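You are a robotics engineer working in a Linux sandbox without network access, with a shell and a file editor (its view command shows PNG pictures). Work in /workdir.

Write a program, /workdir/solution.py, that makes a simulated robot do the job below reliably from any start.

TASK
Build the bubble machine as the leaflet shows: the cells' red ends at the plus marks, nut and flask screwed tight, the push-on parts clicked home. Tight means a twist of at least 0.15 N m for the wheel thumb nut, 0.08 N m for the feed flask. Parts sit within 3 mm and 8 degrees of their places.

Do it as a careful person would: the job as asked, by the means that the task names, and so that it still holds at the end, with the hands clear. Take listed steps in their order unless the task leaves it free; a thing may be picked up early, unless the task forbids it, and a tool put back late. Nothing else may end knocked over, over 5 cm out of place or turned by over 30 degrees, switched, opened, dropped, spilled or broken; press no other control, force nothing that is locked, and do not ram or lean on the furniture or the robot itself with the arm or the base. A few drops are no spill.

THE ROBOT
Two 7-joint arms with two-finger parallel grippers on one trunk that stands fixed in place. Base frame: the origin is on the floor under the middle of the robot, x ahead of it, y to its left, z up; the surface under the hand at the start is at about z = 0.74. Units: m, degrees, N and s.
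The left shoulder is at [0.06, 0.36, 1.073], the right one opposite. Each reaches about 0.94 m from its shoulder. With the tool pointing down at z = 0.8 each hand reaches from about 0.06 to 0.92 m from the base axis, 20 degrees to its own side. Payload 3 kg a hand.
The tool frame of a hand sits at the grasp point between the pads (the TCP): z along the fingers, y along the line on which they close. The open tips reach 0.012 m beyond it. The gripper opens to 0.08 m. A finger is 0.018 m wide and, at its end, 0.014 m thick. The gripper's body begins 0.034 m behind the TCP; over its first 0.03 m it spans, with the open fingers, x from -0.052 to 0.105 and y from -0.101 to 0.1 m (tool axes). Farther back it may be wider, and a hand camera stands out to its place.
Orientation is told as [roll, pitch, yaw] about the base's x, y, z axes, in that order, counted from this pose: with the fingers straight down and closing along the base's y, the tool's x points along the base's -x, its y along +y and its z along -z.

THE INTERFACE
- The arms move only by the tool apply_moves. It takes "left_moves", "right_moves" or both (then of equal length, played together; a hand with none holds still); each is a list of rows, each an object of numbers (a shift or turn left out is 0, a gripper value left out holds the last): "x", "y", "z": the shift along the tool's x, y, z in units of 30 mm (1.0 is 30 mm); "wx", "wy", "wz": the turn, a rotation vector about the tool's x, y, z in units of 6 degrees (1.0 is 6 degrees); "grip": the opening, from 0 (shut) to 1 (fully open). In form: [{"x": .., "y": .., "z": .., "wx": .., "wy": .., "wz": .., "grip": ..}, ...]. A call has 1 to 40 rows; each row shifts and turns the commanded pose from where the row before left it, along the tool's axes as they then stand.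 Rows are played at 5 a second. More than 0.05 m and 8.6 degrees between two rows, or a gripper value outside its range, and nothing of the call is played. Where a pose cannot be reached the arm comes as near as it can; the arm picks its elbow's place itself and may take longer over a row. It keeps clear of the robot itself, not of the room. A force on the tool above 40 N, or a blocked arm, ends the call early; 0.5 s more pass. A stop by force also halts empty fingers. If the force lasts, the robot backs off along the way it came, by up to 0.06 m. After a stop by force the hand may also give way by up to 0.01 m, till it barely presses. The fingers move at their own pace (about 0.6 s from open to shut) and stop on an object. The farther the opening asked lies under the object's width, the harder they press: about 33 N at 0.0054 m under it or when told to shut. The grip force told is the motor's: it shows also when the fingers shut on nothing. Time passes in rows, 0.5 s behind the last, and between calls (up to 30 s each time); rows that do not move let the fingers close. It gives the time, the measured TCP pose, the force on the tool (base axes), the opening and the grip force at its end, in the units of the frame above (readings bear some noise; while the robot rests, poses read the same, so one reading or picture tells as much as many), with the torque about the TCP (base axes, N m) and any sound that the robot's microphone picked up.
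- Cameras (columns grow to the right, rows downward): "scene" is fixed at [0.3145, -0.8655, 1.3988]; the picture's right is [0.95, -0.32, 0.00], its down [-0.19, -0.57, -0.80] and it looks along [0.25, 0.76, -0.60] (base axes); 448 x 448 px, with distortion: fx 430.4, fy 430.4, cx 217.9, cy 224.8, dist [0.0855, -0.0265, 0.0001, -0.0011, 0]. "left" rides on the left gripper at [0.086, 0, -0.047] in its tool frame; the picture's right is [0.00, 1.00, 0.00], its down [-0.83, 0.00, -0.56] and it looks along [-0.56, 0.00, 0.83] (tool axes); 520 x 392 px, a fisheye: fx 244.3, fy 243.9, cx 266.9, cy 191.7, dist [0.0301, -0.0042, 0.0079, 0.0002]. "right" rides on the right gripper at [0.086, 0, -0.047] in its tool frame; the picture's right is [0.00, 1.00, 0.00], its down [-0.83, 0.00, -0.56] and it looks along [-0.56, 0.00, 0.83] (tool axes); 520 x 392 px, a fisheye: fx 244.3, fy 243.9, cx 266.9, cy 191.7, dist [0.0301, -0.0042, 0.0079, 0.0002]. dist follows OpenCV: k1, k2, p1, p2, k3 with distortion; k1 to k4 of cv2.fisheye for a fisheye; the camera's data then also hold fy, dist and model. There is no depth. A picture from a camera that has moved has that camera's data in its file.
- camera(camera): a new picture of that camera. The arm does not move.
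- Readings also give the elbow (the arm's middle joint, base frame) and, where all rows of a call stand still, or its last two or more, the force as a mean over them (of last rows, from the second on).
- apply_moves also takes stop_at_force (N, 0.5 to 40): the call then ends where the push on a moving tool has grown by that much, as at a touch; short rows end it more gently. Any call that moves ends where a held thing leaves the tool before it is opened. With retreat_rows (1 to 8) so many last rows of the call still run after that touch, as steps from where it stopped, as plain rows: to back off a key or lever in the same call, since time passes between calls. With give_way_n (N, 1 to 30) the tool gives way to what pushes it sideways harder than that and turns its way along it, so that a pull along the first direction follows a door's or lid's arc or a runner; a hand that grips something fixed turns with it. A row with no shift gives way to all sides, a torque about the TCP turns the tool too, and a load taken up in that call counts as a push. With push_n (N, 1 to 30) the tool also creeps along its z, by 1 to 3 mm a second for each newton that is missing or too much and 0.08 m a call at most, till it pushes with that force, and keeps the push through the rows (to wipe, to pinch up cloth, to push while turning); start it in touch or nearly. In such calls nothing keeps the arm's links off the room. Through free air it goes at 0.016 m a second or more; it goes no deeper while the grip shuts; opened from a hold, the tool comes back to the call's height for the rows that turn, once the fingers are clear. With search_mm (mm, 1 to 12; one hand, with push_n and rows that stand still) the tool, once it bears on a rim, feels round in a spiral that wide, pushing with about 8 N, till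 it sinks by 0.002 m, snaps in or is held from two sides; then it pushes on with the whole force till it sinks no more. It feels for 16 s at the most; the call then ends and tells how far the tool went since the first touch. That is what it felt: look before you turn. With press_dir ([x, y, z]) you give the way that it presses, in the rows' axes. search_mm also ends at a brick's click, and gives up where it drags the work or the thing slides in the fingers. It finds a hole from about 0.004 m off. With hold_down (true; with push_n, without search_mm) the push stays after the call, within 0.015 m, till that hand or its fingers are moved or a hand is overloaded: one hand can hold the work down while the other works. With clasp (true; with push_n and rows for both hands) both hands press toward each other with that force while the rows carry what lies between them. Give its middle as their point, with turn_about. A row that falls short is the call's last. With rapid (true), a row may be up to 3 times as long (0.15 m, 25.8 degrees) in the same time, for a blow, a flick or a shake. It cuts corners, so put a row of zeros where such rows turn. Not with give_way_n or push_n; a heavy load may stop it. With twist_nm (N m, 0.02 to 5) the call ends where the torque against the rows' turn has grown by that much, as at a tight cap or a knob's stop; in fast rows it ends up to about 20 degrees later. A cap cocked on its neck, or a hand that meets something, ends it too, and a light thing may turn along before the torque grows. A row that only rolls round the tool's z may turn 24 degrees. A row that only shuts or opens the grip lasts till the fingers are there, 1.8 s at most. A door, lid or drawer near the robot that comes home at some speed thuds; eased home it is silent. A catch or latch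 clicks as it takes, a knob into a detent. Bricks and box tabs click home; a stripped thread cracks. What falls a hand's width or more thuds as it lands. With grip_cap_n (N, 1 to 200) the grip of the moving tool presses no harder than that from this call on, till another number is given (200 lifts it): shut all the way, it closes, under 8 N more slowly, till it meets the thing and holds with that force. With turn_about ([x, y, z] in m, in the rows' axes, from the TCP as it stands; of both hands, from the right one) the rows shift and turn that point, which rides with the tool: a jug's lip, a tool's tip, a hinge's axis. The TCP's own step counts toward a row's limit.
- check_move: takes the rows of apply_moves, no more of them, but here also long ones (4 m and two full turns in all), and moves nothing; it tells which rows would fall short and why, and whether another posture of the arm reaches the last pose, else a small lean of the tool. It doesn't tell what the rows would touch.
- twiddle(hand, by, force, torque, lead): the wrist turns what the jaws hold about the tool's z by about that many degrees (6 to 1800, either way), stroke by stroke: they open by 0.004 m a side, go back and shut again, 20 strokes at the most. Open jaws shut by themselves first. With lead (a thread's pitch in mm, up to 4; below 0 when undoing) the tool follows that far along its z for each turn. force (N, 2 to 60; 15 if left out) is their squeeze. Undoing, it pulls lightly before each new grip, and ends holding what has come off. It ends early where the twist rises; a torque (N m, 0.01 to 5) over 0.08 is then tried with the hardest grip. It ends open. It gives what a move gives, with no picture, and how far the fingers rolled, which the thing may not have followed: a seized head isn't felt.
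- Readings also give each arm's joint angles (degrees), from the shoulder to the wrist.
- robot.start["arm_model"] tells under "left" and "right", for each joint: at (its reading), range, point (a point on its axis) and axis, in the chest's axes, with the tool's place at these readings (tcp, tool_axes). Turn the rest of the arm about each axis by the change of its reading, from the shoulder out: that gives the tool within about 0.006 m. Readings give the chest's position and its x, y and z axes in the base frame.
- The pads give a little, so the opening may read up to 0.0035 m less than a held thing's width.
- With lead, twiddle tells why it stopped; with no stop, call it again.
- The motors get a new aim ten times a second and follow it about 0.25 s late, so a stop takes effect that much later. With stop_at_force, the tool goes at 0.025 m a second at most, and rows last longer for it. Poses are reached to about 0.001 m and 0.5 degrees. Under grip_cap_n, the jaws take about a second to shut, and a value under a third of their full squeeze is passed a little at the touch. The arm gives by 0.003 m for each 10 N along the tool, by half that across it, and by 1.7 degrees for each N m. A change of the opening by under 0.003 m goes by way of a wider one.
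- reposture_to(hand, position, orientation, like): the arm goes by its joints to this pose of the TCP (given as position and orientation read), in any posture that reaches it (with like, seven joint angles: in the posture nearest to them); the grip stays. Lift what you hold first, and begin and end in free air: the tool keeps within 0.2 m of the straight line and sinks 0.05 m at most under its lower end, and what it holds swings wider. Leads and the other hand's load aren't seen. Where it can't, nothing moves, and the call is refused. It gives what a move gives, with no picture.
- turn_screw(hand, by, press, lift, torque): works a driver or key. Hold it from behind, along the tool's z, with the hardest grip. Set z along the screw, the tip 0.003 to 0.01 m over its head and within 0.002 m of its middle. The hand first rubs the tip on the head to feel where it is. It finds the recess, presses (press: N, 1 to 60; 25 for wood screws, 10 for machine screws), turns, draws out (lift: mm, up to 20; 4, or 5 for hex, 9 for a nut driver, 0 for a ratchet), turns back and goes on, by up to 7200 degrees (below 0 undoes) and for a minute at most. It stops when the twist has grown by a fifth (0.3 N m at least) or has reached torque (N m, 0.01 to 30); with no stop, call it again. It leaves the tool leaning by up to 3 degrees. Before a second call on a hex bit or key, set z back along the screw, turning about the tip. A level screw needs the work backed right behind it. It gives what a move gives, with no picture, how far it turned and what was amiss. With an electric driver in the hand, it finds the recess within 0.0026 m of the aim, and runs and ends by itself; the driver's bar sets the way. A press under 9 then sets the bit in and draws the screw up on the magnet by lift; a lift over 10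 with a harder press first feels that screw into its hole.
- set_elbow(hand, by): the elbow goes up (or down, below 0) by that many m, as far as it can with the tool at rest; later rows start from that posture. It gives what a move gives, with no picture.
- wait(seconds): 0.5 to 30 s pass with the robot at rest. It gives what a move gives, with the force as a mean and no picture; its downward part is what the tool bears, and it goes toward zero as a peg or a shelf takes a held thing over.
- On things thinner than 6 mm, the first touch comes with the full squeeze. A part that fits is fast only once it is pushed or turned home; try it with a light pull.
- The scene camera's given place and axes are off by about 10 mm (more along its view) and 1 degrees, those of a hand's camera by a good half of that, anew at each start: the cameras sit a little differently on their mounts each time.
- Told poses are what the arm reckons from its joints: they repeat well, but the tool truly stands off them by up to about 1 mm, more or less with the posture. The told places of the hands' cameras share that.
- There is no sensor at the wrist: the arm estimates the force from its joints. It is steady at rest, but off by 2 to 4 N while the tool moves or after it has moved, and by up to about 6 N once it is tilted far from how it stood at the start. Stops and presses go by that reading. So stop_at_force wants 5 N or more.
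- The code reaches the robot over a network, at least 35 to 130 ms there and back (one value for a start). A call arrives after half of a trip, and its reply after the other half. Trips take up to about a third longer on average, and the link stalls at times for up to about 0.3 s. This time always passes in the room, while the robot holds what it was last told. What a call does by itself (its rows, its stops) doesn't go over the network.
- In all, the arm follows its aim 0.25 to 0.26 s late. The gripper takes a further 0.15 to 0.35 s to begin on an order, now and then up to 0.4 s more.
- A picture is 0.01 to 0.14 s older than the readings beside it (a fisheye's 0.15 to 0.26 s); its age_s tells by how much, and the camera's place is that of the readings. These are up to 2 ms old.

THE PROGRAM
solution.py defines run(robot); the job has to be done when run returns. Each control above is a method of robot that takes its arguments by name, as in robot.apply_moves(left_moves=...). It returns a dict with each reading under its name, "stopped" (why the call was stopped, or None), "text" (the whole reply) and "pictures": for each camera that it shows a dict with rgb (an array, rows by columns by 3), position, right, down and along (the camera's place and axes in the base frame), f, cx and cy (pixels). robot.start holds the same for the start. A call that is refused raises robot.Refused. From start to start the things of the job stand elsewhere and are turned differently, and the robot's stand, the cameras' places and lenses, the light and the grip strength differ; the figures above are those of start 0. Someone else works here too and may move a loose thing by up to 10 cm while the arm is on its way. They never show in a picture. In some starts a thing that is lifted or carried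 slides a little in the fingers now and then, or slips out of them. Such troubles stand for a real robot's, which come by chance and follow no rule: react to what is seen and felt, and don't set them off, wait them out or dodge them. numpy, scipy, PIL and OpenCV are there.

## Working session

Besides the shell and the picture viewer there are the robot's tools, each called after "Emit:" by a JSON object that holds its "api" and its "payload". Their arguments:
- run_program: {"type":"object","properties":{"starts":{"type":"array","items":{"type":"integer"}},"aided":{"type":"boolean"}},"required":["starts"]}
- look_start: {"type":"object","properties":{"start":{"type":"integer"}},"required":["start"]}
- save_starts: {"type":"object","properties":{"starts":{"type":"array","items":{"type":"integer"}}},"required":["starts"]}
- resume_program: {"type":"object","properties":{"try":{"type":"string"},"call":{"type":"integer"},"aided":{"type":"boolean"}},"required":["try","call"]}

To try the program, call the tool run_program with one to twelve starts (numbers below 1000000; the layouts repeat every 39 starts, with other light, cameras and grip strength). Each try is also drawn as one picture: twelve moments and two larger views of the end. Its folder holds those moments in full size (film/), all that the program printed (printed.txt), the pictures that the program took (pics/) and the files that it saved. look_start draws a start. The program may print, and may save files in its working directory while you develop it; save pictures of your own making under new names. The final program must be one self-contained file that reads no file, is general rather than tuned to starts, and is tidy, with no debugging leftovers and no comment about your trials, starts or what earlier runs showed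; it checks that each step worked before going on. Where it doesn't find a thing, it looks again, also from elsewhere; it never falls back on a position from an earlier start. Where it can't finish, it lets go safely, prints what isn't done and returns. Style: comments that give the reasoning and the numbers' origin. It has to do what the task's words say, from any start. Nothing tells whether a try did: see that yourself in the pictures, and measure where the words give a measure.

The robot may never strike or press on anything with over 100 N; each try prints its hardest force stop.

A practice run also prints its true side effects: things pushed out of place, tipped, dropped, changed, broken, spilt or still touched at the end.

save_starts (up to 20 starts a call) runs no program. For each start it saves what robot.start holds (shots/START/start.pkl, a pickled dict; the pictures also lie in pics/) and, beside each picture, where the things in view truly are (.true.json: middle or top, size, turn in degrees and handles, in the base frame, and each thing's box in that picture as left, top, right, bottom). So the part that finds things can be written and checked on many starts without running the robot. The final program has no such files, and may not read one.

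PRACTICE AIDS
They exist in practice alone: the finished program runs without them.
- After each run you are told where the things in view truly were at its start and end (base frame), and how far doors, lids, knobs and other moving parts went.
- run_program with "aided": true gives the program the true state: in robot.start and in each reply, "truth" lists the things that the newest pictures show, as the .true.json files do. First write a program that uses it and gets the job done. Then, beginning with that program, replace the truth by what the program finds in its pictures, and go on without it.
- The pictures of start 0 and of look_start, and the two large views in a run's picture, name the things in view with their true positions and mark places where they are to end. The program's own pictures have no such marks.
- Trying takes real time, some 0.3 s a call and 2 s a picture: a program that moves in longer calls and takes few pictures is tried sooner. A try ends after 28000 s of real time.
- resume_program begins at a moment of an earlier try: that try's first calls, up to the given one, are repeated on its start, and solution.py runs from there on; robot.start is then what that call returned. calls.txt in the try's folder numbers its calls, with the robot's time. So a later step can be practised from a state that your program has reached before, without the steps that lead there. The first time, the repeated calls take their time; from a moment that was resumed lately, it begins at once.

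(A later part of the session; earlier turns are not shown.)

Emit:
{"api": "run_program", "payload": {"starts": [3,8,9,16,23,33], "aided": true}}

```text
start 3: the program ran to its end; ended at 106 s after 93 calls; force stops 0; side effects: none; picture: runs/005_start3/film.png
truly, at the start (base frame, m): machine base middle [0.527, -0.204, 0.792], turned -92.0 degrees; battery cell middle [0.35, 0.034, 0.747], turned -92.0 degrees; battery cell middle [0.53, 0.004, 0.753], turned -86.0 degrees; wheel gearbox middle [0.552, 0.237, 0.785], turned -172.0 degrees; drip dish middle [0.549, 0.108, 0.753], turned -90.0 degrees; foam wick middle [0.63, 0.144, 0.766], turned -36.0 degrees; bubble wand middle [0.451, -0.465, 0.747], turned -86.0 degrees; bubble wand middle [0.64, -0.475, 0.747], turned 15.0 degrees; bubble wand middle [0.393, -0.384, 0.747], turned 168.0 degrees; bubble wand middle [0.507, -0.556, 0.747], turned 3.0 degrees; bubble wand middle [0.662, -0.188, 0.747], turned 75.0 degrees; bubble wand middle [0.411, -0.552, 0.747], turned 28.0 degrees; wheel hub middle [0.684, -0.303, 0.749], turned -92.0 degrees; battery cover middle [0.404, -0.027, 0.75], turned 95.0 degrees; speed knob middle [0.381, -0.283, 0.749], turned -62.0 degrees; fan motor middle [0.586, 0.028, 0.759], turned -107.0 degrees
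truly, at the end (base frame, m): machine base middle [0.527, -0.204, 0.792], turned -92.0 degrees; battery cell middle [0.35, 0.034, 0.747], turned -92.0 degrees; battery cell middle [0.53, 0.004, 0.753], turned -86.0 degrees; wheel gearbox middle [0.552, 0.237, 0.785], turned -172.0 degrees; drip dish middle [0.549, 0.108, 0.753], turned -90.0 degrees; foam wick middle [0.63, 0.144, 0.766], turned -36.0 degrees; bubble wand middle [0.451, -0.465, 0.747], turned -86.0 degrees; bubble wand middle [0.64, -0.475, 0.747], turned 15.0 degrees; bubble wand middle [0.393, -0.384, 0.747], turned 168.0 degrees; bubble wand middle [0.507, -0.556, 0.747], turned 3.0 degrees; bubble wand middle [0.662, -0.188, 0.747], turned 75.0 degrees; bubble wand middle [0.411, -0.552, 0.747], turned 28.0 degrees; wheel hub middle [0.684, -0.303, 0.749], turned -92.0 degrees; battery cover middle [0.404, -0.027, 0.75], turned 95.0 degrees; speed knob middle [0.381, -0.283, 0.749], turned -62.0 degrees; fan motor middle [0.586, 0.028, 0.759], turned -107.0 degrees
1831, 0.9281] [-0.1, 0.1, -160.2] err [-0.6  0.2  0.3] F [-0.2, -2.2, -0.4] w 0.08 0.1 None []
t=71.6 left [0.542, -0.1498, 0.9086] [-20.0, 10.0, -39.6] err [-0.  -0.7  0.1] F [2.4, -4.4, 1.2] w 0.04 0.0 None []
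t=75.8 left [0.5132, -0.2198, 0.9181] [0.2, 10.0, 50.1] err [0.5 1.2 0.6] F [2.1, -1.6, -1.0] w 0.016 0.1 None []
t=79.0 left [0.4332, -0.2491, 0.9151] [15.0, -9.8, 0.2] err [ 0.9  0.5 -0.9] F [1.5, -0.8, -1.5] w 0.0795 0.3 None []
t=82.0 left [0.5094, -0.2078, 1.0573] [1.9, 20.6, 0.3] err [-11.   -3.8 -18.5] F [0.8, -2.9, 0.2] w 0.0795 0.1 None []
t=85.9 left [0.5258, 0.0454, 0.8996] [-0.1, 0.0, -0.1] err [-1.2 -0.6 -0.4] F [-1.6, -2.5, 0.2] w 0.0795 0.0 None []
t=88.6 left [0.5775, -0.1037, 0.8992] [-0.1, 0.3, 0.4] err [ 0.5  0.3 -0.8] F [0.2, -1.6, -0.8] w 0.0795 0.1 None []
t=90.6 left [0.5776, -0.1036, 0.8996] [-0.2, 0.2, 0.4] err None F [-0.8, -1.6, -0.4] w 0.0795 0.1 None []
t=91.4 left [0.5776, -0.1036, 0.8996] [-0.2, 0.2, 0.4] err None F [-0.8, -1.5, -0.1] w 0.0795 0.0 None []
t=92.2 left [0.5776, -0.1036, 0.8996] [-0.2, 0.2, 0.4] err None F [-0.6, -1.6, 0.1] w 0.0795 0.0 None []
t=92.9 left [0.5766, -0.1029, 0.8996] [-0.2, 0.2, 0.4] err None F [-0.6, -2.4, -0.1] w 0.0795 0.2 None []
t=93.7 left [0.5766, -0.1029, 0.8995] [-0.2, 0.2, 0.4] err None F [-0.3, -2.3, -0.3] w 0.0795 0.0 None []
t=94.5 left [0.5766, -0.1029, 0.8995] [-0.2, 0.2, 0.4] err None F [-0.6, -2.3, 0.0] w 0.0795 0.0 None []
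t=95.3 left [0.5766, -0.1029, 0.8995] [-0.2, 0.2, 0.4] err None F [-0.4, -2.3, -0.3] w 0.0795 0.1 None []
t=96.1 left [0.5766, -0.1029, 0.8995] [-0.2, 0.2, 0.4] err None F [-0.4, -2.2, -0.2] w 0.0795 0.0 None []
t=96.9 left [0.5766, -0.1029, 0.8995] [-0.2, 0.2, 0.4] err None F [-0.3, -2.2, -0.2] w 0.0795 0.0 None []
t=97.7 left [0.5766, -0.1029, 0.8995] [-0.2, 0.2, 0.4] err None F [-0.1, -2.2, 0.1] w 0.0795 0.0 None []
t=98.5 left [0.5773, -0.1021, 0.8986] [-0.2, 0.2, 0.4] err None F [-0.3, -1.8, 0.3] w 0.0795 0.0 None []
t=99.3 left [0.5772, -0.1022, 0.8986] [-0.2, 0.2, 0.4] err None F [-0.2, -1.7, 0.1] w 0.0795 0.1 None []
t=100.1 left [0.5773, -0.1021, 0.8986] [-0.2, 0.2, 0.4] err None F [-0.3, -1.8, 0.4] w 0.0795 0.0 None []
t=100.9 left [0.5772, -0.1021, 0.8986] [-0.2, 0.2, 0.4] err None F [-0.4, -2.0, 0.3] w 0.0795 0.1 None []
t=101.7 left [0.5773, -0.1021, 0.8986] [-0.2, 0.2, 0.4] err None F [-0.4, -2.0, 0.1] w 0.0795 0.1 None []
t=105.5 left [0.4507, 0.4995, 1.0512] [0.0, 0.0, -0.2] err [ 0.7 -0.5  1.2] F [-0.3, -4.6, -0.7] w 0.0795 0.0 None []

start 8: the program ran to its end; ended at 105 s after 93 calls; force stops 0; side effects: none; picture: runs/005_start8/film.png
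truly, at the start (base frame, m): machine base middle [0.503, 0.029, 0.792], turned -85.0 degrees; battery cell middle [0.477, 0.36, 0.747], turned 2.0 degrees; battery cell middle [0.5, 0.388, 0.747], turned 171.0 degrees; wheel gearbox middle [0.593, 0.313, 0.785], turned -80.0 degrees; drip dish middle [0.634, 0.408, 0.753], turned -135.0 degrees; foam wick middle [0.326, 0.042, 0.766], turned -55.0 degrees; bubble wand middle [0.523, -0.187, 0.747], turned 98.0 degrees; bubble wand middle [0.388, -0.27, 0.747], turned -156.0 degrees; bubble wand middle [0.389, -0.363, 0.747], turned -102.0 degrees; bubble wand middle [0.373, -0.091, 0.747], turned 106.0 degrees; bubble wand middle [0.506, -0.286, 0.747], turned 177.0 degrees; bubble wand middle [0.703, -0.276, 0.747], turned 153.0 degrees; wheel hub middle [0.698, -0.127, 0.749], turned 101.0 degrees; battery cover middle [0.386, 0.13, 0.75], turned -88.0 degrees; speed knob middle [0.365, -0.19, 0.749], turned 45.0 degrees; fan motor middle [0.71, 0.073, 0.759], turned -118.0 degrees
truly, at the end (base frame, m): machine base middle [0.503, 0.029, 0.792], turned -85.0 degrees; battery cell middle [0.477, 0.36, 0.747], turned 2.0 degrees; battery cell middle [0.5, 0.388, 0.747], turned 171.0 degrees; wheel gearbox middle [0.593, 0.313, 0.785], turned -80.0 degrees; drip dish middle [0.634, 0.408, 0.753], turned -135.0 degrees; foam wick middle [0.326, 0.042, 0.766], turned -55.0 degrees; bubble wand middle [0.523, -0.187, 0.747], turned 98.0 degrees; bubble wand middle [0.388, -0.27, 0.747], turned -156.0 degrees; bubble wand middle [0.389, -0.363, 0.747], turned -102.0 degrees; bubble wand middle [0.373, -0.091, 0.747], turned 106.0 degrees; bubble wand middle [0.506, -0.286, 0.747], turned 177.0 degrees; bubble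 wand middle [0.703, -0.276, 0.747], turned 153.0 degrees; wheel hub middle [0.698, -0.127, 0.749], turned 101.0 degrees; battery cover middle [0.386, 0.13, 0.75], turned -88.0 degrees; speed knob middle [0.365, -0.19, 0.749], turned 45.0 degrees; fan motor middle [0.71, 0.073, 0.759], turned -118.0 degrees
one []
t=68.1 left [0.5596, 0.05, 0.9277] [0.1, 0.2, -159.8] err [-0.3  0.3 -0.1] F [-1.1, -0.9, -1.7] w 0.0801 0.1 None []
t=73.0 left [0.5181, 0.0833, 0.9087] [-19.8, 9.9, -40.0] err [ 0.1 -0.6  0.2] F [-1.1, -1.3, -1.2] w 0.0399 0.0 None []
t=77.2 left [0.4883, 0.012, 0.9173] [0.0, 10.2, 50.0] err [-0.4  0.  -0.2] F [-0.9, -1.5, -0.9] w 0.0159 0.1 None []
t=80.3 left [0.4085, -0.0163, 0.9162] [15.2, -10.0, -0.1] err [0.2 0.3 0.2] F [0.2, -1.3, 0.0] w 0.0801 0.1 None []
t=83.2 left [0.4959, 0.0288, 1.0757] [0.1, 24.6, -0.2] err [-0.5 -0.2 -0.1] F [-0.8, -2.1, -0.2] w 0.0801 0.0 None []
t=86.5 left [0.5025, 0.2787, 0.9005] [-0.2, 0.1, 0.0] err [-0.5 -0.3  0.5] F [-0.2, -2.5, -0.6] w 0.0801 0.1 None []
t=89.0 left [0.553, 0.1293, 0.8993] [0.2, 0.2, 0.2] err [ 0.   0.3 -0.7] F [0.7, -0.4, -1.4] w 0.0801 0.1 None []
t=90.8 left [0.553, 0.1292, 0.8994] [0.0, 0.1, 0.1] err None F [0.0, -0.4, 0.0] w 0.0801 0.0 None []
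t=91.6 left [0.5518, 0.1286, 0.8993] [0.0, 0.1, 0.1] err None F [0.0, -1.6, -0.2] w 0.0801 0.1 None []
t=92.4 left [0.5518, 0.1286, 0.8993] [0.0, 0.1, 0.1] err None F [-0.1, -1.0, -0.4] w 0.0801 0.0 None []
t=93.2 left [0.5518, 0.1286, 0.8993] [0.0, 0.1, 0.1] err None F [-0.1, -1.2, -0.5] w 0.0801 0.2 None []
t=94.1 left [0.5515, 0.1297, 0.8995] [0.0, 0.1, 0.1] err None F [-0.1, -0.9, -0.3] w 0.0801 0.0 None []
t=94.8 left [0.5515, 0.1296, 0.8995] [0.0, 0.1, 0.1] err None F [-0.3, -0.6, -0.5] w 0.0801 0.1 None []
t=95.6 left [0.5515, 0.1296, 0.8995] [0.0, 0.1, 0.1] err None F [-0.3, -0.7, -0.7] w 0.0801 0.0 None []
t=96.4 left [0.5515, 0.1296, 0.8995] [0.0, 0.1, 0.1] err None F [-0.6, -0.6, -0.5] w 0.0801 0.1 None []
t=97.2 left [0.5515, 0.1297, 0.8995] [0.0, 0.1, 0.1] err None F [-0.6, -0.6, -0.5] w 0.0801 0.0 None []
t=97.9 left [0.5515, 0.1296, 0.8995] [0.0, 0.1, 0.1] err None F [-0.7, -0.4, -0.4] w 0.0801 0.1 None []
t=98.7 left [0.5514, 0.1297, 0.8982] [0.0, 0.1, 0.1] err None F [-1.3, -0.5, -0.3] w 0.0801 0.1 None []
t=99.5 left [0.5515, 0.1297, 0.8983] [0.0, 0.1, 0.1] err None F [-1.4, -0.8, -0.1] w 0.0801 0.1 None []
t=100.2 left [0.5515, 0.1297, 0.8983] [0.0, 0.1, 0.1] err None F [-1.3, -1.0, 0.1] w 0.0801 0.1 None []
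t=101.1 left [0.5515, 0.1297, 0.8983] [0.0, 0.1, 0.1] err None F [-1.0, -1.2, 0.0] w 0.0801 0.0 None []
t=101.9 left [0.5515, 0.1296, 0.8983] [0.0, 0.1, 0.1] err None F [-1.0, -1.2, 0.2] w 0.0801 0.1 None []
t=104.7 left [0.4508, 0.5018, 1.0497] [-0.2, 0.0, 0.0] err [ 0.8  1.8 -0.3] F [-0.8, -1.5, -0.3] w 0.0801 0.1 None []

start 9: the program ran to its end; ended at 114 s after 93 calls; force stops 0; side effects: none; picture: runs/005_start9/film.png
truly, at the start (base frame, m): machine base middle [0.5, -0.091, 0.792], turned -89.0 degrees; battery cell middle [0.36, 0.086, 0.752], turned 1.0 degrees; battery cell middle [0.527, 0.134, 0.747], turned 78.0 degrees; wheel gearbox middle [0.528, 0.324, 0.785], turned 117.0 degrees; drip dish middle [0.595, 0.169, 0.753], turned -127.0 degrees; foam wick middle [0.577, 0.098, 0.766], turned 34.0 degrees; bubble wand middle [0.376, -0.173, 0.747], turned 57.0 degrees; bubble wand middle [0.409, -0.311, 0.747], turned -88.0 degrees; bubble wand middle [0.534, -0.542, 0.747], turned 0.0 degrees; bubble wand middle [0.375, -0.414, 0.747], turned -86.0 degrees; bubble wand middle [0.342, -0.323, 0.747], turned -85.0 degrees; bubble wand middle [0.544, -0.455, 0.747], turned -143.0 degrees; wheel hub middle [0.719, -0.202, 0.749], turned 101.0 degrees; battery cover middle [0.377, -0.035, 0.75], turned -98.0 degrees; speed knob middle [0.617, -0.225, 0.749], turned -129.0 degrees; fan motor middle [0.387, 0.228, 0.759], turned -114.0 degrees
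truly, at the end (base frame, m): machine base middle [0.5, -0.091, 0.792], turned -89.0 degrees; battery cell middle [0.36, 0.086, 0.752], turned 1.0 degrees; battery cell middle [0.527, 0.134, 0.747], turned 78.0 degrees; wheel gearbox middle [0.528, 0.324, 0.785], turned 117.0 degrees; drip dish middle [0.595, 0.169, 0.753], turned -127.0 degrees; foam wick middle [0.577, 0.098, 0.766], turned 34.0 degrees; bubble wand middle [0.376, -0.173, 0.747], turned 57.0 degrees; bubble wand middle [0.409, -0.311, 0.747], turned -88.0 degrees; bubble wand middle [0.534, -0.542, 0.747], turned 0.0 degrees; bubble wand middle [0.375, -0.414, 0.747], turned -86.0 degrees; bubble wand middle [0.342, -0.323, 0.747], turned -85.0 degrees; bubble wand middle [0.544, -0.455, 0.747], turned -143.0 degrees; wheel hub middle [0.719, -0.202, 0.749], turned 101.0 degrees; battery cover middle [0.377, -0.035, 0.75], turned -98.0 degrees; speed knob middle [0.617, -0.225, 0.749], turned -129.0 degrees; fan motor middle [0.387, 0.228, 0.759], turned -114.0 degrees
-0.3, -0.5] w 0.08 0.0 None []
t=73.3 left [0.5566, -0.0698, 0.9272] [0.0, -0.2, -160.0] err [-0.3  0.5 -0.6] F [-0.5, -1.4, -1.7] w 0.08 0.0 None []
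t=78.4 left [0.5151, -0.0362, 0.9085] [-19.9, 9.9, -39.8] err [ 0.1 -0.1 -0. ] F [0.4, 0.4, -0.7] w 0.0402 0.1 None []
t=82.8 left [0.4853, -0.1079, 0.9177] [-0.3, 10.3, 50.1] err [-0.4  0.1  0.2] F [1.5, 0.3, 0.6] w 0.016 0.0 None []
t=86.1 left [0.4062, -0.1369, 0.9162] [15.3, -10.2, 0.0] err [ 0.9 -0.3  0.2] F [0.6, -1.9, -0.9] w 0.08 0.0 None []
t=89.1 left [0.4929, -0.0915, 1.0749] [-0.1, 25.1, 0.1] err [-0.5 -0.5 -0.9] F [0.7, -0.9, -2.0] w 0.08 0.1 None []
t=92.6 left [0.5012, 0.1595, 0.9001] [0.0, -0.3, -0.3] err [1.2 0.5 0.1] F [1.9, -2.0, -0.4] w 0.08 0.1 None []
t=95.3 left [0.5509, 0.009, 0.8992] [0.1, 0.3, -0.1] err [ 0.9 -0.  -0.8] F [2.3, -0.9, -0.9] w 0.08 0.1 None []
t=97.5 left [0.5506, 0.0087, 0.8993] [-0.1, 0.2, -0.1] err None F [1.9, -2.2, -0.2] w 0.08 0.1 None []
t=98.3 left [0.5499, 0.0097, 0.8993] [-0.1, 0.2, -0.2] err None F [0.8, -2.0, -0.7] w 0.08 0.0 None []
t=99.2 left [0.5499, 0.0091, 0.9002] [-0.1, 0.2, -0.1] err None F [0.9, -2.3, -0.7] w 0.08 0.0 None []
t=100.0 left [0.5494, 0.0086, 0.9003] [-0.1, 0.2, -0.1] err None F [1.0, -1.3, -1.4] w 0.08 0.0 None []
t=100.9 left [0.5495, 0.0086, 0.9004] [-0.1, 0.2, -0.1] err None F [1.1, -1.2, -1.4] w 0.08 0.0 None []
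t=101.7 left [0.5486, 0.0092, 0.9002] [-0.1, 0.2, -0.1] err None F [0.7, -1.0, -1.8] w 0.08 0.1 None []
t=102.5 left [0.5495, 0.0098, 0.9002] [-0.1, 0.2, -0.1] err None F [0.5, -0.6, -1.6] w 0.08 0.0 None []
t=103.4 left [0.5494, 0.0098, 0.9002] [-0.1, 0.2, -0.1] err None F [1.0, -0.4, -1.6] w 0.08 0.0 None []
t=104.2 left [0.5493, 0.01, 0.8994] [-0.1, 0.2, -0.1] err None F [1.9, -0.4, -0.2] w 0.08 0.0 None []
t=105.1 left [0.5493, 0.01, 0.8995] [-0.1, 0.2, -0.1] err None F [2.0, -0.6, -0.5] w 0.08 0.2 None []
t=105.9 left [0.5493, 0.01, 0.8994] [-0.1, 0.2, -0.1] err None F [2.2, -0.7, -0.6] w 0.08 0.1 None []
t=106.8 left [0.5494, 0.01, 0.8984] [-0.1, 0.2, -0.1] err None F [2.1, -1.7, -0.5] w 0.08 0.0 None []
t=107.6 left [0.5495, 0.01, 0.8985] [-0.1, 0.2, -0.1] err None F [1.8, -2.3, -0.5] w 0.08 0.1 None []
t=108.5 left [0.5495, 0.01, 0.8985] [-0.1, 0.2, -0.1] err None F [1.8, -2.4, -0.5] w 0.08 0.0 None []
t=109.3 left [0.5494, 0.01, 0.8985] [-0.1, 0.2, -0.1] err None F [1.7, -2.2, -0.4] w 0.08 0.0 None []
t=113.5 left [0.4491, 0.4993, 1.0502] [-0.1, 0.2, 0.2] err [-0.9 -0.7  0.2] F [0.0, 0.5, -0.5] w 0.08 0.1 None []

start 16: the program ran to its end; ended at 108 s after 93 calls; force stops 0; side effects: none; picture: runs/005_start16/film.png
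truly, at the start (base frame, m): machine base middle [0.62, 0.048, 0.792], turned -90.0 degrees; battery cell middle [0.451, 0.357, 0.747], turned -161.0 degrees; battery cell middle [0.596, 0.304, 0.747], turned 50.0 degrees; wheel gearbox middle [0.699, 0.356, 0.785], turned -136.0 degrees; drip dish middle [0.53, 0.353, 0.753], turned -99.0 degrees; foam wick middle [0.627, 0.468, 0.766], turned 98.0 degrees; bubble wand middle [0.468, -0.141, 0.747], turned 87.0 degrees; bubble wand middle [0.485, -0.263, 0.747], turned -92.0 degrees; bubble wand middle [0.491, 0.016, 0.747], turned 5.0 degrees; bubble wand middle [0.646, -0.303, 0.747], turned 67.0 degrees; bubble wand middle [0.514, -0.364, 0.747], turned 160.0 degrees; bubble wand middle [0.58, -0.171, 0.747], turned 123.0 degrees; wheel hub middle [0.761, -0.075, 0.749], turned -141.0 degrees; battery cover middle [0.477, 0.139, 0.75], turned -81.0 degrees; speed knob middle [0.439, -0.061, 0.749], turned -104.0 degrees; fan motor middle [0.519, -0.11, 0.759], turned 2.0 degrees
truly, at the end (base frame, m): machine base middle [0.62, 0.048, 0.792], turned -90.0 degrees; battery cell middle [0.451, 0.357, 0.747], turned -161.0 degrees; battery cell middle [0.596, 0.304, 0.747], turned 50.0 degrees; wheel gearbox middle [0.699, 0.356, 0.785], turned -136.0 degrees; drip dish middle [0.53, 0.353, 0.753], turned -99.0 degrees; foam wick middle [0.627, 0.468, 0.766], turned 98.0 degrees; bubble wand middle [0.468, -0.141, 0.747], turned 87.0 degrees; bubble wand middle [0.485, -0.263, 0.747], turned -92.0 degrees; bubble wand middle [0.491, 0.016, 0.747], turned 5.0 degrees; bubble wand middle [0.646, -0.303, 0.747], turned 67.0 degrees; bubble wand middle [0.514, -0.364, 0.747], turned 160.0 degrees; bubble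 wand middle [0.58, -0.171, 0.747], turned 123.0 degrees; wheel hub middle [0.761, -0.075, 0.749], turned -141.0 degrees; battery cover middle [0.477, 0.139, 0.75], turned -81.0 degrees; speed knob middle [0.439, -0.061, 0.749], turned -104.0 degrees; fan motor middle [0.519, -0.11, 0.759], turned 2.0 degrees
.6] w 0.0802 0.1 None []
t=69.0 left [0.6769, 0.0687, 0.9285] [0.0, 0.0, -160.3] err [0.  0.  0.7] F [-1.2, -1.8, 1.1] w 0.0802 0.0 None []
t=74.2 left [0.6352, 0.1025, 0.9088] [-19.7, 10.0, -39.8] err [ 0.2 -0.4  0.3] F [1.0, 0.8, 1.0] w 0.0399 0.1 None []
t=78.5 left [0.6057, 0.0317, 0.9184] [0.1, 10.1, 50.1] err [-0.   0.7  0.9] F [-0.3, 0.5, -0.2] w 0.016 0.0 None []
t=81.9 left [0.5252, 0.0024, 0.9159] [15.0, -10.0, 0.0] err [-0.1 -0.  -0.1] F [-0.1, 0.9, -1.3] w 0.0802 0.1 None []
t=85.2 left [0.6126, 0.0478, 1.0754] [-0.1, 25.0, -0.3] err [-0.8 -0.2 -0.4] F [-1.1, -0.6, -1.2] w 0.0802 0.0 None []
t=88.8 left [0.6204, 0.2991, 0.9006] [-0.1, 0.0, 0.1] err [0.4 1.1 0.6] F [1.5, 0.4, 0.7] w 0.0802 0.0 None []
t=91.5 left [0.67, 0.147, 0.8995] [0.1, 0.2, 0.1] err [ 0.  -1.  -0.5] F [0.2, 0.4, -0.3] w 0.0802 0.0 None []
t=93.6 left [0.6697, 0.1478, 0.8998] [-0.1, 0.1, 0.1] err None F [0.2, -0.1, 0.3] w 0.0802 0.1 None []
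t=94.5 left [0.6697, 0.1478, 0.8998] [-0.1, 0.1, 0.1] err None F [0.1, -0.2, 0.3] w 0.0802 0.0 None []
t=95.3 left [0.6697, 0.1478, 0.8998] [-0.1, 0.1, 0.1] err None F [-0.1, -0.3, 0.3] w 0.0802 0.1 None []
t=96.2 left [0.669, 0.1478, 0.8992] [0.0, 0.1, 0.1] err None F [0.2, 0.4, 0.6] w 0.0802 0.0 None []
t=97.0 left [0.669, 0.1479, 0.8992] [-0.1, 0.1, 0.1] err None F [0.2, 0.7, 0.7] w 0.0802 0.0 None []
t=97.8 left [0.669, 0.1479, 0.8992] [-0.1, 0.1, 0.1] err None F [0.1, 0.7, 0.8] w 0.0802 0.1 None []
t=98.7 left [0.669, 0.1479, 0.8992] [-0.1, 0.1, 0.1] err None F [-0.1, 0.8, 0.6] w 0.0802 0.1 None []
t=99.5 left [0.6687, 0.1494, 0.8994] [-0.1, 0.1, 0.1] err None F [-0.9, 0.4, 0.4] w 0.0802 0.0 None []
t=100.4 left [0.6687, 0.1493, 0.8994] [-0.1, 0.1, 0.1] err None F [-1.1, 0.5, 0.6] w 0.0802 0.1 None []
t=101.2 left [0.6687, 0.1493, 0.8994] [-0.1, 0.1, 0.1] err None F [-1.1, 0.3, 0.6] w 0.0802 0.3 None []
t=102.0 left [0.6686, 0.1492, 0.8984] [0.0, 0.1, 0.1] err None F [-0.9, -0.8, 0.9] w 0.0802 0.1 None []
t=102.9 left [0.6686, 0.1492, 0.8985] [-0.1, 0.1, 0.1] err None F [-1.0, -0.8, 0.6] w 0.0802 0.1 None []
t=103.7 left [0.6686, 0.1492, 0.8985] [-0.1, 0.1, 0.1] err None F [-1.1, -0.8, 0.8] w 0.0802 0.0 None []
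t=104.6 left [0.6686, 0.1492, 0.8985] [-0.1, 0.1, 0.1] err None F [-1.1, -0.8, 0.9] w 0.0802 0.0 None []
t=105.4 left [0.6686, 0.1492, 0.8985] [-0.1, 0.1, 0.1] err None F [-0.9, -1.0, 0.7] w 0.0802 0.0 None []
t=108.4 left [0.4507, 0.4994, 1.0506] [0.1, -0.5, -0.1] err [ 0.7 -0.6  0.6] F [-1.3, -0.3, 0.7] w 0.0802 0.0 None []

start 23: the program ran to its end; ended at 104 s after 93 calls; force stops 0; side effects: none; picture: runs/005_start23/film.png
truly, at the start (base frame, m): machine base middle [0.514, -0.044, 0.792], turned -88.0 degrees; battery cell middle [0.374, 0.166, 0.747], turned -167.0 degrees; battery cell middle [0.527, 0.17, 0.747], turned 113.0 degrees; wheel gearbox middle [0.655, 0.213, 0.785], turned 16.0 degrees; drip dish middle [0.427, 0.297, 0.753], turned 23.0 degrees; foam wick middle [0.611, 0.136, 0.766], turned 91.0 degrees; bubble wand middle [0.363, -0.31, 0.747], turned 63.0 degrees; bubble wand middle [0.577, -0.491, 0.747], turned 136.0 degrees; bubble wand middle [0.429, -0.261, 0.747], turned -93.0 degrees; bubble wand middle [0.53, -0.33, 0.747], turned 150.0 degrees; bubble wand middle [0.554, -0.237, 0.747], turned -80.0 degrees; bubble wand middle [0.394, -0.168, 0.747], turned -72.0 degrees; wheel hub middle [0.671, -0.228, 0.749], turned -15.0 degrees; battery cover middle [0.382, 0.036, 0.75], turned -82.0 degrees; speed knob middle [0.367, -0.071, 0.749], turned -7.0 degrees; fan motor middle [0.69, 0.343, 0.759], turned 118.0 degrees
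truly, at the end (base frame, m): machine base middle [0.514, -0.044, 0.792], turned -88.0 degrees; battery cell middle [0.374, 0.166, 0.747], turned -167.0 degrees; battery cell middle [0.527, 0.17, 0.747], turned 113.0 degrees; wheel gearbox middle [0.655, 0.213, 0.785], turned 16.0 degrees; drip dish middle [0.427, 0.297, 0.753], turned 23.0 degrees; foam wick middle [0.611, 0.136, 0.766], turned 91.0 degrees; bubble wand middle [0.363, -0.31, 0.747], turned 63.0 degrees; bubble wand middle [0.577, -0.491, 0.747], turned 136.0 degrees; bubble wand middle [0.429, -0.261, 0.747], turned -93.0 degrees; bubble wand middle [0.53, -0.33, 0.747], turned 150.0 degrees; bubble wand middle [0.554, -0.237, 0.747], turned -80.0 degrees; bubble wand middle [0.394, -0.168, 0.747], turned -72.0 degrees; wheel hub middle [0.671, -0.228, 0.749], turned -15.0 degrees; battery cover middle [0.382, 0.036, 0.75], turned -82.0 degrees; speed knob middle [0.367, -0.071, 0.749], turned -7.0 degrees; fan motor middle [0.69, 0.343, 0.759], turned 118.0 degrees
2, -1.6, -1.1] w 0.0801 0.0 None []
t=66.4 left [0.5713, -0.0235, 0.9274] [0.1, -0.2, -159.9] err [ 0.4 -0.2 -0.4] F [1.0, -0.8, 0.1] w 0.0801 0.0 None []
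t=71.2 left [0.5289, 0.0118, 0.9083] [-19.8, 10.0, -39.7] err [-0.1  0.9 -0.2] F [0.7, -0.3, -1.0] w 0.04 0.1 None []
t=75.3 left [0.4995, -0.0613, 0.9175] [0.4, 9.8, 50.1] err [-0.2 -0.3  0. ] F [0.9, -0.7, 0.0] w 0.0161 0.1 None []
t=78.4 left [0.4201, -0.0896, 0.9159] [14.7, -10.1, 0.1] err [ 0.8 -0.  -0.1] F [0.8, -0.7, -0.3] w 0.0801 0.1 None []
t=81.2 left [0.5071, -0.0444, 1.0754] [0.3, 24.8, -0.3] err [-0.3 -0.4 -0.4] F [1.8, 0.5, -0.8] w 0.0801 0.2 None []
t=84.4 left [0.5131, 0.2056, 0.9004] [0.0, 0.2, 0.0] err [-0.9 -0.4  0.4] F [1.7, -1.2, 0.0] w 0.0801 0.0 None []
t=87.7 left [0.565, 0.0573, 0.9003] [0.0, 0.2, 0.2] err [1.  1.3 0.3] F [0.6, -0.3, -0.1] w 0.0801 0.0 None []
t=90.3 left [0.5644, 0.0564, 0.8989] [0.0, 0.2, 0.2] err None F [0.9, 0.5, -0.1] w 0.0801 0.1 None []
t=91.0 left [0.5644, 0.0565, 0.899] [0.0, 0.2, 0.2] err None F [0.9, 0.5, 0.1] w 0.0801 0.0 None []
t=91.8 left [0.5644, 0.0565, 0.899] [0.0, 0.2, 0.2] err None F [0.8, 0.4, -0.1] w 0.0801 0.1 None []
t=92.5 left [0.5635, 0.0567, 0.8992] [0.0, 0.1, 0.2] err None F [1.0, -0.4, -0.1] w 0.0801 0.1 None []
t=93.3 left [0.5634, 0.0568, 0.8992] [0.0, 0.2, 0.2] err None F [1.3, -0.2, 0.1] w 0.0801 0.0 None []
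t=94.1 left [0.5634, 0.0568, 0.8992] [0.0, 0.2, 0.2] err None F [1.4, -0.3, -0.1] w 0.0801 0.1 None []
t=94.8 left [0.5634, 0.0568, 0.8992] [0.0, 0.2, 0.2] err None F [1.2, -0.2, 0.0] w 0.0801 0.0 None []
t=95.6 left [0.5634, 0.0568, 0.8992] [0.0, 0.2, 0.2] err None F [1.4, -0.4, 0.4] w 0.0801 0.1 None []
t=96.3 left [0.5634, 0.0568, 0.8992] [0.0, 0.2, 0.2] err None F [1.4, -0.5, 0.4] w 0.0801 0.1 None []
t=97.1 left [0.5634, 0.0568, 0.8992] [0.0, 0.2, 0.2] err None F [1.4, -0.3, 0.6] w 0.0801 0.1 None []
t=97.9 left [0.5642, 0.0579, 0.8983] [0.0, 0.2, 0.2] err None F [0.7, -0.7, 0.8] w 0.0801 0.0 None []
t=98.6 left [0.5641, 0.0578, 0.8984] [0.0, 0.2, 0.2] err None F [0.9, -0.6, 0.7] w 0.0801 0.1 None []
t=99.4 left [0.5641, 0.0578, 0.8984] [0.0, 0.2, 0.2] err None F [0.8, -0.6, 0.7] w 0.0801 0.1 None []
t=100.2 left [0.5641, 0.0578, 0.8984] [0.0, 0.2, 0.2] err None F [0.8, -0.5, 0.9] w 0.0801 0.1 None []
t=101.0 left [0.5641, 0.0579, 0.8984] [0.0, 0.2, 0.2] err None F [0.8, -0.4, 0.9] w 0.0801 0.1 None []
t=104.1 left [0.4485, 0.5003, 1.0482] [-0.5, -0.2, -0.1] err [-1.5  0.3 -1.8] F [2.8, -1.1, -0.7] w 0.0801 0.1 None []

start 33: the program ran to its end; ended at 104 s after 93 calls; force stops 0; side effects: none; picture: runs/005_start33/film.png
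truly, at the start (base frame, m): machine base middle [0.525, -0.083, 0.792], turned -85.0 degrees; battery cell middle [0.509, 0.156, 0.747], turned 114.0 degrees; battery cell middle [0.561, 0.106, 0.747], turned -16.0 degrees; wheel gearbox middle [0.336, 0.011, 0.785], turned 91.0 degrees; drip dish middle [0.453, 0.209, 0.753], turned 38.0 degrees; foam wick middle [0.37, 0.224, 0.766], turned -64.0 degrees; bubble wand middle [0.371, -0.186, 0.747], turned 93.0 degrees; bubble wand middle [0.434, -0.454, 0.747], turned 73.0 degrees; bubble wand middle [0.525, -0.275, 0.747], turned -119.0 degrees; bubble wand middle [0.433, -0.346, 0.747], turned -112.0 degrees; bubble wand middle [0.716, -0.457, 0.747], turned 57.0 degrees; bubble wand middle [0.53, -0.437, 0.747], turned -179.0 degrees; wheel hub middle [0.673, -0.301, 0.749], turned -160.0 degrees; battery cover middle [0.392, -0.036, 0.75], turned -82.0 degrees; speed knob middle [0.356, -0.308, 0.749], turned 30.0 degrees; fan motor middle [0.74, 0.172, 0.759], turned 44.0 degrees
truly, at the end (base frame, m): machine base middle [0.525, -0.083, 0.792], turned -85.0 degrees; battery cell middle [0.509, 0.156, 0.747], turned 114.0 degrees; battery cell middle [0.561, 0.106, 0.747], turned -16.0 degrees; wheel gearbox middle [0.336, 0.011, 0.785], turned 91.0 degrees; drip dish middle [0.453, 0.209, 0.753], turned 38.0 degrees; foam wick middle [0.37, 0.224, 0.766], turned -64.0 degrees; bubble wand middle [0.371, -0.186, 0.747], turned 93.0 degrees; bubble wand middle [0.434, -0.454, 0.747], turned 73.0 degrees; bubble wand middle [0.525, -0.275, 0.747], turned -119.0 degrees; bubble wand middle [0.433, -0.346, 0.747], turned -112.0 degrees; bubble wand middle [0.716, -0.457, 0.747], turned 57.0 degrees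; bubble wand middle [0.53, -0.437, 0.747], turned -179.0 degrees; wheel hub middle [0.673, -0.301, 0.749], turned -160.0 degrees; battery cover middle [0.392, -0.036, 0.75], turned -82.0 degrees; speed knob middle [0.356, -0.308, 0.749], turned 30.0 degrees; fan motor middle [0.74, 0.172, 0.759], turned 44.0 degrees
4 left [0.5812, -0.0621, 0.928] [0.3, -0.1, -160.4] err [-0.7  0.2  0.2] F [0.1, -1.2, -1.3] w 0.08 0.1 None []
t=71.4 left [0.5407, -0.0274, 0.9084] [-19.9, 10.0, -39.8] err [ 0.7  0.7 -0.1] F [-1.5, -1.1, -0.2] w 0.04 0.0 None []
t=75.6 left [0.5107, -0.1, 0.918] [0.1, 10.0, 50.2] err [-0.   0.   0.5] F [-1.3, 0.8, -1.3] w 0.0159 0.1 None []
t=78.8 left [0.431, -0.129, 0.9156] [15.1, -10.0, 0.1] err [ 0.7 -0.4 -0.4] F [1.3, 0.3, -1.4] w 0.0795 0.0 None []
t=81.6 left [0.518, -0.0825, 1.0751] [0.0, 24.9, -0.1] err [-0.4  0.5 -0.7] F [-4.0, -0.6, -2.0] w 0.0795 0.2 None []
t=85.0 left [0.5257, 0.1669, 0.8984] [-0.4, 0.1, -0.1] err [ 0.7 -0.1 -1.6] F [-0.5, -0.5, -0.2] w 0.0795 0.1 None []
t=87.6 left [0.5742, 0.0165, 0.9009] [0.2, 0.0, 0.0] err [-0.8 -0.5  0.9] F [-3.1, 1.5, -2.4] w 0.0795 0.1 None []
t=89.6 left [0.5742, 0.0169, 0.9008] [0.0, -0.1, 0.0] err None F [-2.4, 0.8, -1.9] w 0.0795 0.0 None []
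t=90.4 left [0.5742, 0.0169, 0.9008] [0.0, -0.1, 0.0] err None F [-2.3, 0.7, -2.0] w 0.0795 0.0 None []
t=91.2 left [0.5742, 0.0169, 0.9008] [0.0, -0.1, 0.0] err None F [-2.5, 0.8, -2.0] w 0.0795 0.1 None []
t=92.0 left [0.5733, 0.0175, 0.9007] [0.0, -0.1, 0.0] err None F [-1.4, 0.6, -2.6] w 0.0795 0.1 None []
t=92.8 left [0.5733, 0.0175, 0.9007] [0.0, -0.1, 0.0] err None F [-1.4, 0.6, -2.4] w 0.0795 0.0 None []
t=93.6 left [0.5733, 0.0175, 0.9007] [0.0, -0.1, 0.0] err None F [-1.5, 0.5, -2.3] w 0.0795 0.1 None []
t=94.4 left [0.5733, 0.0175, 0.9007] [0.0, -0.1, 0.0] err None F [-1.3, 0.6, -2.2] w 0.0795 0.2 None []
t=95.2 left [0.5736, 0.0183, 0.9007] [0.0, -0.1, 0.0] err None F [-1.8, -0.4, -1.6] w 0.0795 0.0 None []
t=96.0 left [0.5736, 0.0182, 0.9007] [0.0, -0.1, 0.0] err None F [-1.7, -0.5, -1.8] w 0.0795 0.2 None []
t=96.8 left [0.5738, 0.0181, 0.8998] [0.0, -0.1, 0.0] err None F [-0.9, -0.1, -1.2] w 0.0795 0.0 None []
t=97.6 left [0.5738, 0.0181, 0.8999] [0.0, -0.1, 0.0] err None F [-1.0, -0.3, -1.2] w 0.0795 0.1 None []
t=98.4 left [0.5738, 0.0181, 0.8999] [0.0, -0.1, 0.0] err None F [-0.8, -0.3, -1.4] w 0.0795 0.1 None []
t=99.2 left [0.5738, 0.0181, 0.8998] [0.0, -0.1, 0.0] err None F [-0.7, 0.0, -1.6] w 0.0795 0.1 None []
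t=100.0 left [0.5738, 0.0181, 0.8998] [0.0, -0.1, 0.0] err None F [-0.9, 0.2, -1.4] w 0.0795 0.0 None []
t=100.8 left [0.5738, 0.0181, 0.8998] [0.0, -0.1, 0.0] err None F [-0.8, 0.2, -1.2] w 0.0795 0.1 None []
t=104.0 left [0.4496, 0.5009, 1.0506] [-0.2, -0.2, -0.1] err [-0.4  0.9  0.6] F [-1.6, -0.3, -1.0] w 0.0795 0.1 None []
```

```bash
cd /workdir; ls runs runs/*start3; tail -34 runs/*_start3/printed.txt | cut -c1-110
```

```text
runs:
003_start0
004_start0
005_start16
005_start23
005_start3
005_start33
005_start8
005_start9

runs/005_start3:
calls.txt
film
film.png
log.pkl
pics
printed.txt
solution.py
t=44.6 right [0.5765, -0.3027, 0.9003] [0.1, -0.1, 0.0] err None F [1.5, -1.6, 0.7] w 0.08 0.0 None []
t=45.4 right [0.5765, -0.3027, 0.9004] [0.1, -0.1, 0.0] err None F [1.9, -1.9, 0.8] w 0.08 0.1 None []
t=46.2 right [0.5766, -0.3026, 0.899] [0.1, -0.1, 0.0] err None F [0.4, -1.4, 1.0] w 0.08 0.1 None []
t=47.0 right [0.5766, -0.3026, 0.8992] [0.1, -0.1, 0.0] err None F [0.4, -1.0, 1.1] w 0.08 0.1 None []
t=47.8 right [0.5766, -0.3026, 0.8992] [0.1, -0.1, 0.0] err None F [0.2, -1.0, 1.0] w 0.08 0.1 None []
t=48.5 right [0.5766, -0.3026, 0.8992] [0.1, -0.1, 0.0] err None F [0.4, -0.9, 1.0] w 0.08 0.1 None []
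t=49.4 right [0.5766, -0.3026, 0.8992] [0.1, -0.1, 0.0] err None F [0.8, -1.3, 0.6] w 0.08 0.1 None []
t=51.4 right [0.4484, -0.4997, 1.0492] [0.2, -0.3, 0.1] err [-1.6  0.3 -0.8] F [0.3, -0.8, -0.4] w 0.08 0.1 No
t=55.5 left [0.4441, -0.2038, 0.9619] [0.2, 0.0, 0.0] err [0.2 0.2 1.1] F [-0.5, -1.5, 0.4] w 0.08 0.1 None []
t=58.6 left [0.5413, -0.2041, 0.9148] [0.1, 24.8, -0.1] err [-19.4  -0.1   9.2] F [0.7, -2.9, 1.3] w 0.08 0.1 
t=62.6 left [0.5238, -0.1816, 0.9182] [-0.1, 9.9, -79.9] err [0.7 0.5 0.7] F [1.9, -2.4, -1.4] w 0.08 0.0 None
t=66.6 left [0.5833, -0.1831, 0.9281] [-0.1, 0.1, -160.2] err [-0.6  0.2  0.3] F [-0.2, -2.2, -0.4] w 0.08 0.1
t=71.6 left [0.542, -0.1498, 0.9086] [-20.0, 10.0, -39.6] err [-0.  -0.7  0.1] F [2.4, -4.4, 1.2] w 0.04 0.0 N
t=75.8 left [0.5132, -0.2198, 0.9181] [0.2, 10.0, 50.1] err [0.5 1.2 0.6] F [2.1, -1.6, -1.0] w 0.016 0.1 None
t=79.0 left [0.4332, -0.2491, 0.9151] [15.0, -9.8, 0.2] err [ 0.9  0.5 -0.9] F [1.5, -0.8, -1.5] w 0.0795 0.3 
t=82.0 left [0.5094, -0.2078, 1.0573] [1.9, 20.6, 0.3] err [-11.   -3.8 -18.5] F [0.8, -2.9, 0.2] w 0.0795 0.1
t=85.9 left [0.5258, 0.0454, 0.8996] [-0.1, 0.0, -0.1] err [-1.2 -0.6 -0.4] F [-1.6, -2.5, 0.2] w 0.0795 0.0 N
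t=88.6 left [0.5775, -0.1037, 0.8992] [-0.1, 0.3, 0.4] err [ 0.5  0.3 -0.8] F [0.2, -1.6, -0.8] w 0.0795 0.1 N
t=90.6 left [0.5776, -0.1036, 0.8996] [-0.2, 0.2, 0.4] err None F [-0.8, -1.6, -0.4] w 0.0795 0.1 None []
t=91.4 left [0.5776, -0.1036, 0.8996] [-0.2, 0.2, 0.4] err None F [-0.8, -1.5, -0.1] w 0.0795 0.0 None []
t=92.2 left [0.5776, -0.1036, 0.8996] [-0.2, 0.2, 0.4] err None F [-0.6, -1.6, 0.1] w 0.0795 0.0 None []
t=92.9 left [0.5766, -0.1029, 0.8996] [-0.2, 0.2, 0.4] err None F [-0.6, -2.4, -0.1] w 0.0795 0.2 None []
t=93.7 left [0.5766, -0.1029, 0.8995] [-0.2, 0.2, 0.4] err None F [-0.3, -2.3, -0.3] w 0.0795 0.0 None []
t=94.5 left [0.5766, -0.1029, 0.8995] [-0.2, 0.2, 0.4] err None F [-0.6, -2.3, 0.0] w 0.0795 0.0 None []
t=95.3 left [0.5766, -0.1029, 0.8995] [-0.2, 0.2, 0.4] err None F [-0.4, -2.3, -0.3] w 0.0795 0.1 None []
t=96.1 left [0.5766, -0.1029, 0.8995] [-0.2, 0.2, 0.4] err None F [-0.4, -2.2, -0.2] w 0.0795 0.0 None []
t=96.9 left [0.5766, -0.1029, 0.8995] [-0.2, 0.2, 0.4] err None F [-0.3, -2.2, -0.2] w 0.0795 0.0 None []
t=97.7 left [0.5766, -0.1029, 0.8995] [-0.2, 0.2, 0.4] err None F [-0.1, -2.2, 0.1] w 0.0795 0.0 None []
t=98.5 left [0.5773, -0.1021, 0.8986] [-0.2, 0.2, 0.4] err None F [-0.3, -1.8, 0.3] w 0.0795 0.0 None []
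t=99.3 left [0.5772, -0.1022, 0.8986] [-0.2, 0.2, 0.4] err None F [-0.2, -1.7, 0.1] w 0.0795 0.1 None []
t=100.1 left [0.5773, -0.1021, 0.8986] [-0.2, 0.2, 0.4] err None F [-0.3, -1.8, 0.4] w 0.0795 0.0 None []
t=100.9 left [0.5772, -0.1021, 0.8986] [-0.2, 0.2, 0.4] err None F [-0.4, -2.0, 0.3] w 0.0795 0.1 None []
t=101.7 left [0.5773, -0.1021, 0.8986] [-0.2, 0.2, 0.4] err None F [-0.4, -2.0, 0.1] w 0.0795 0.1 None []
t=105.5 left [0.4507, 0.4995, 1.0512] [0.0, 0.0, -0.2] err [ 0.7 -0.5  1.2] F [-0.3, -4.6, -0.7] w 0.0795 0.0 
```

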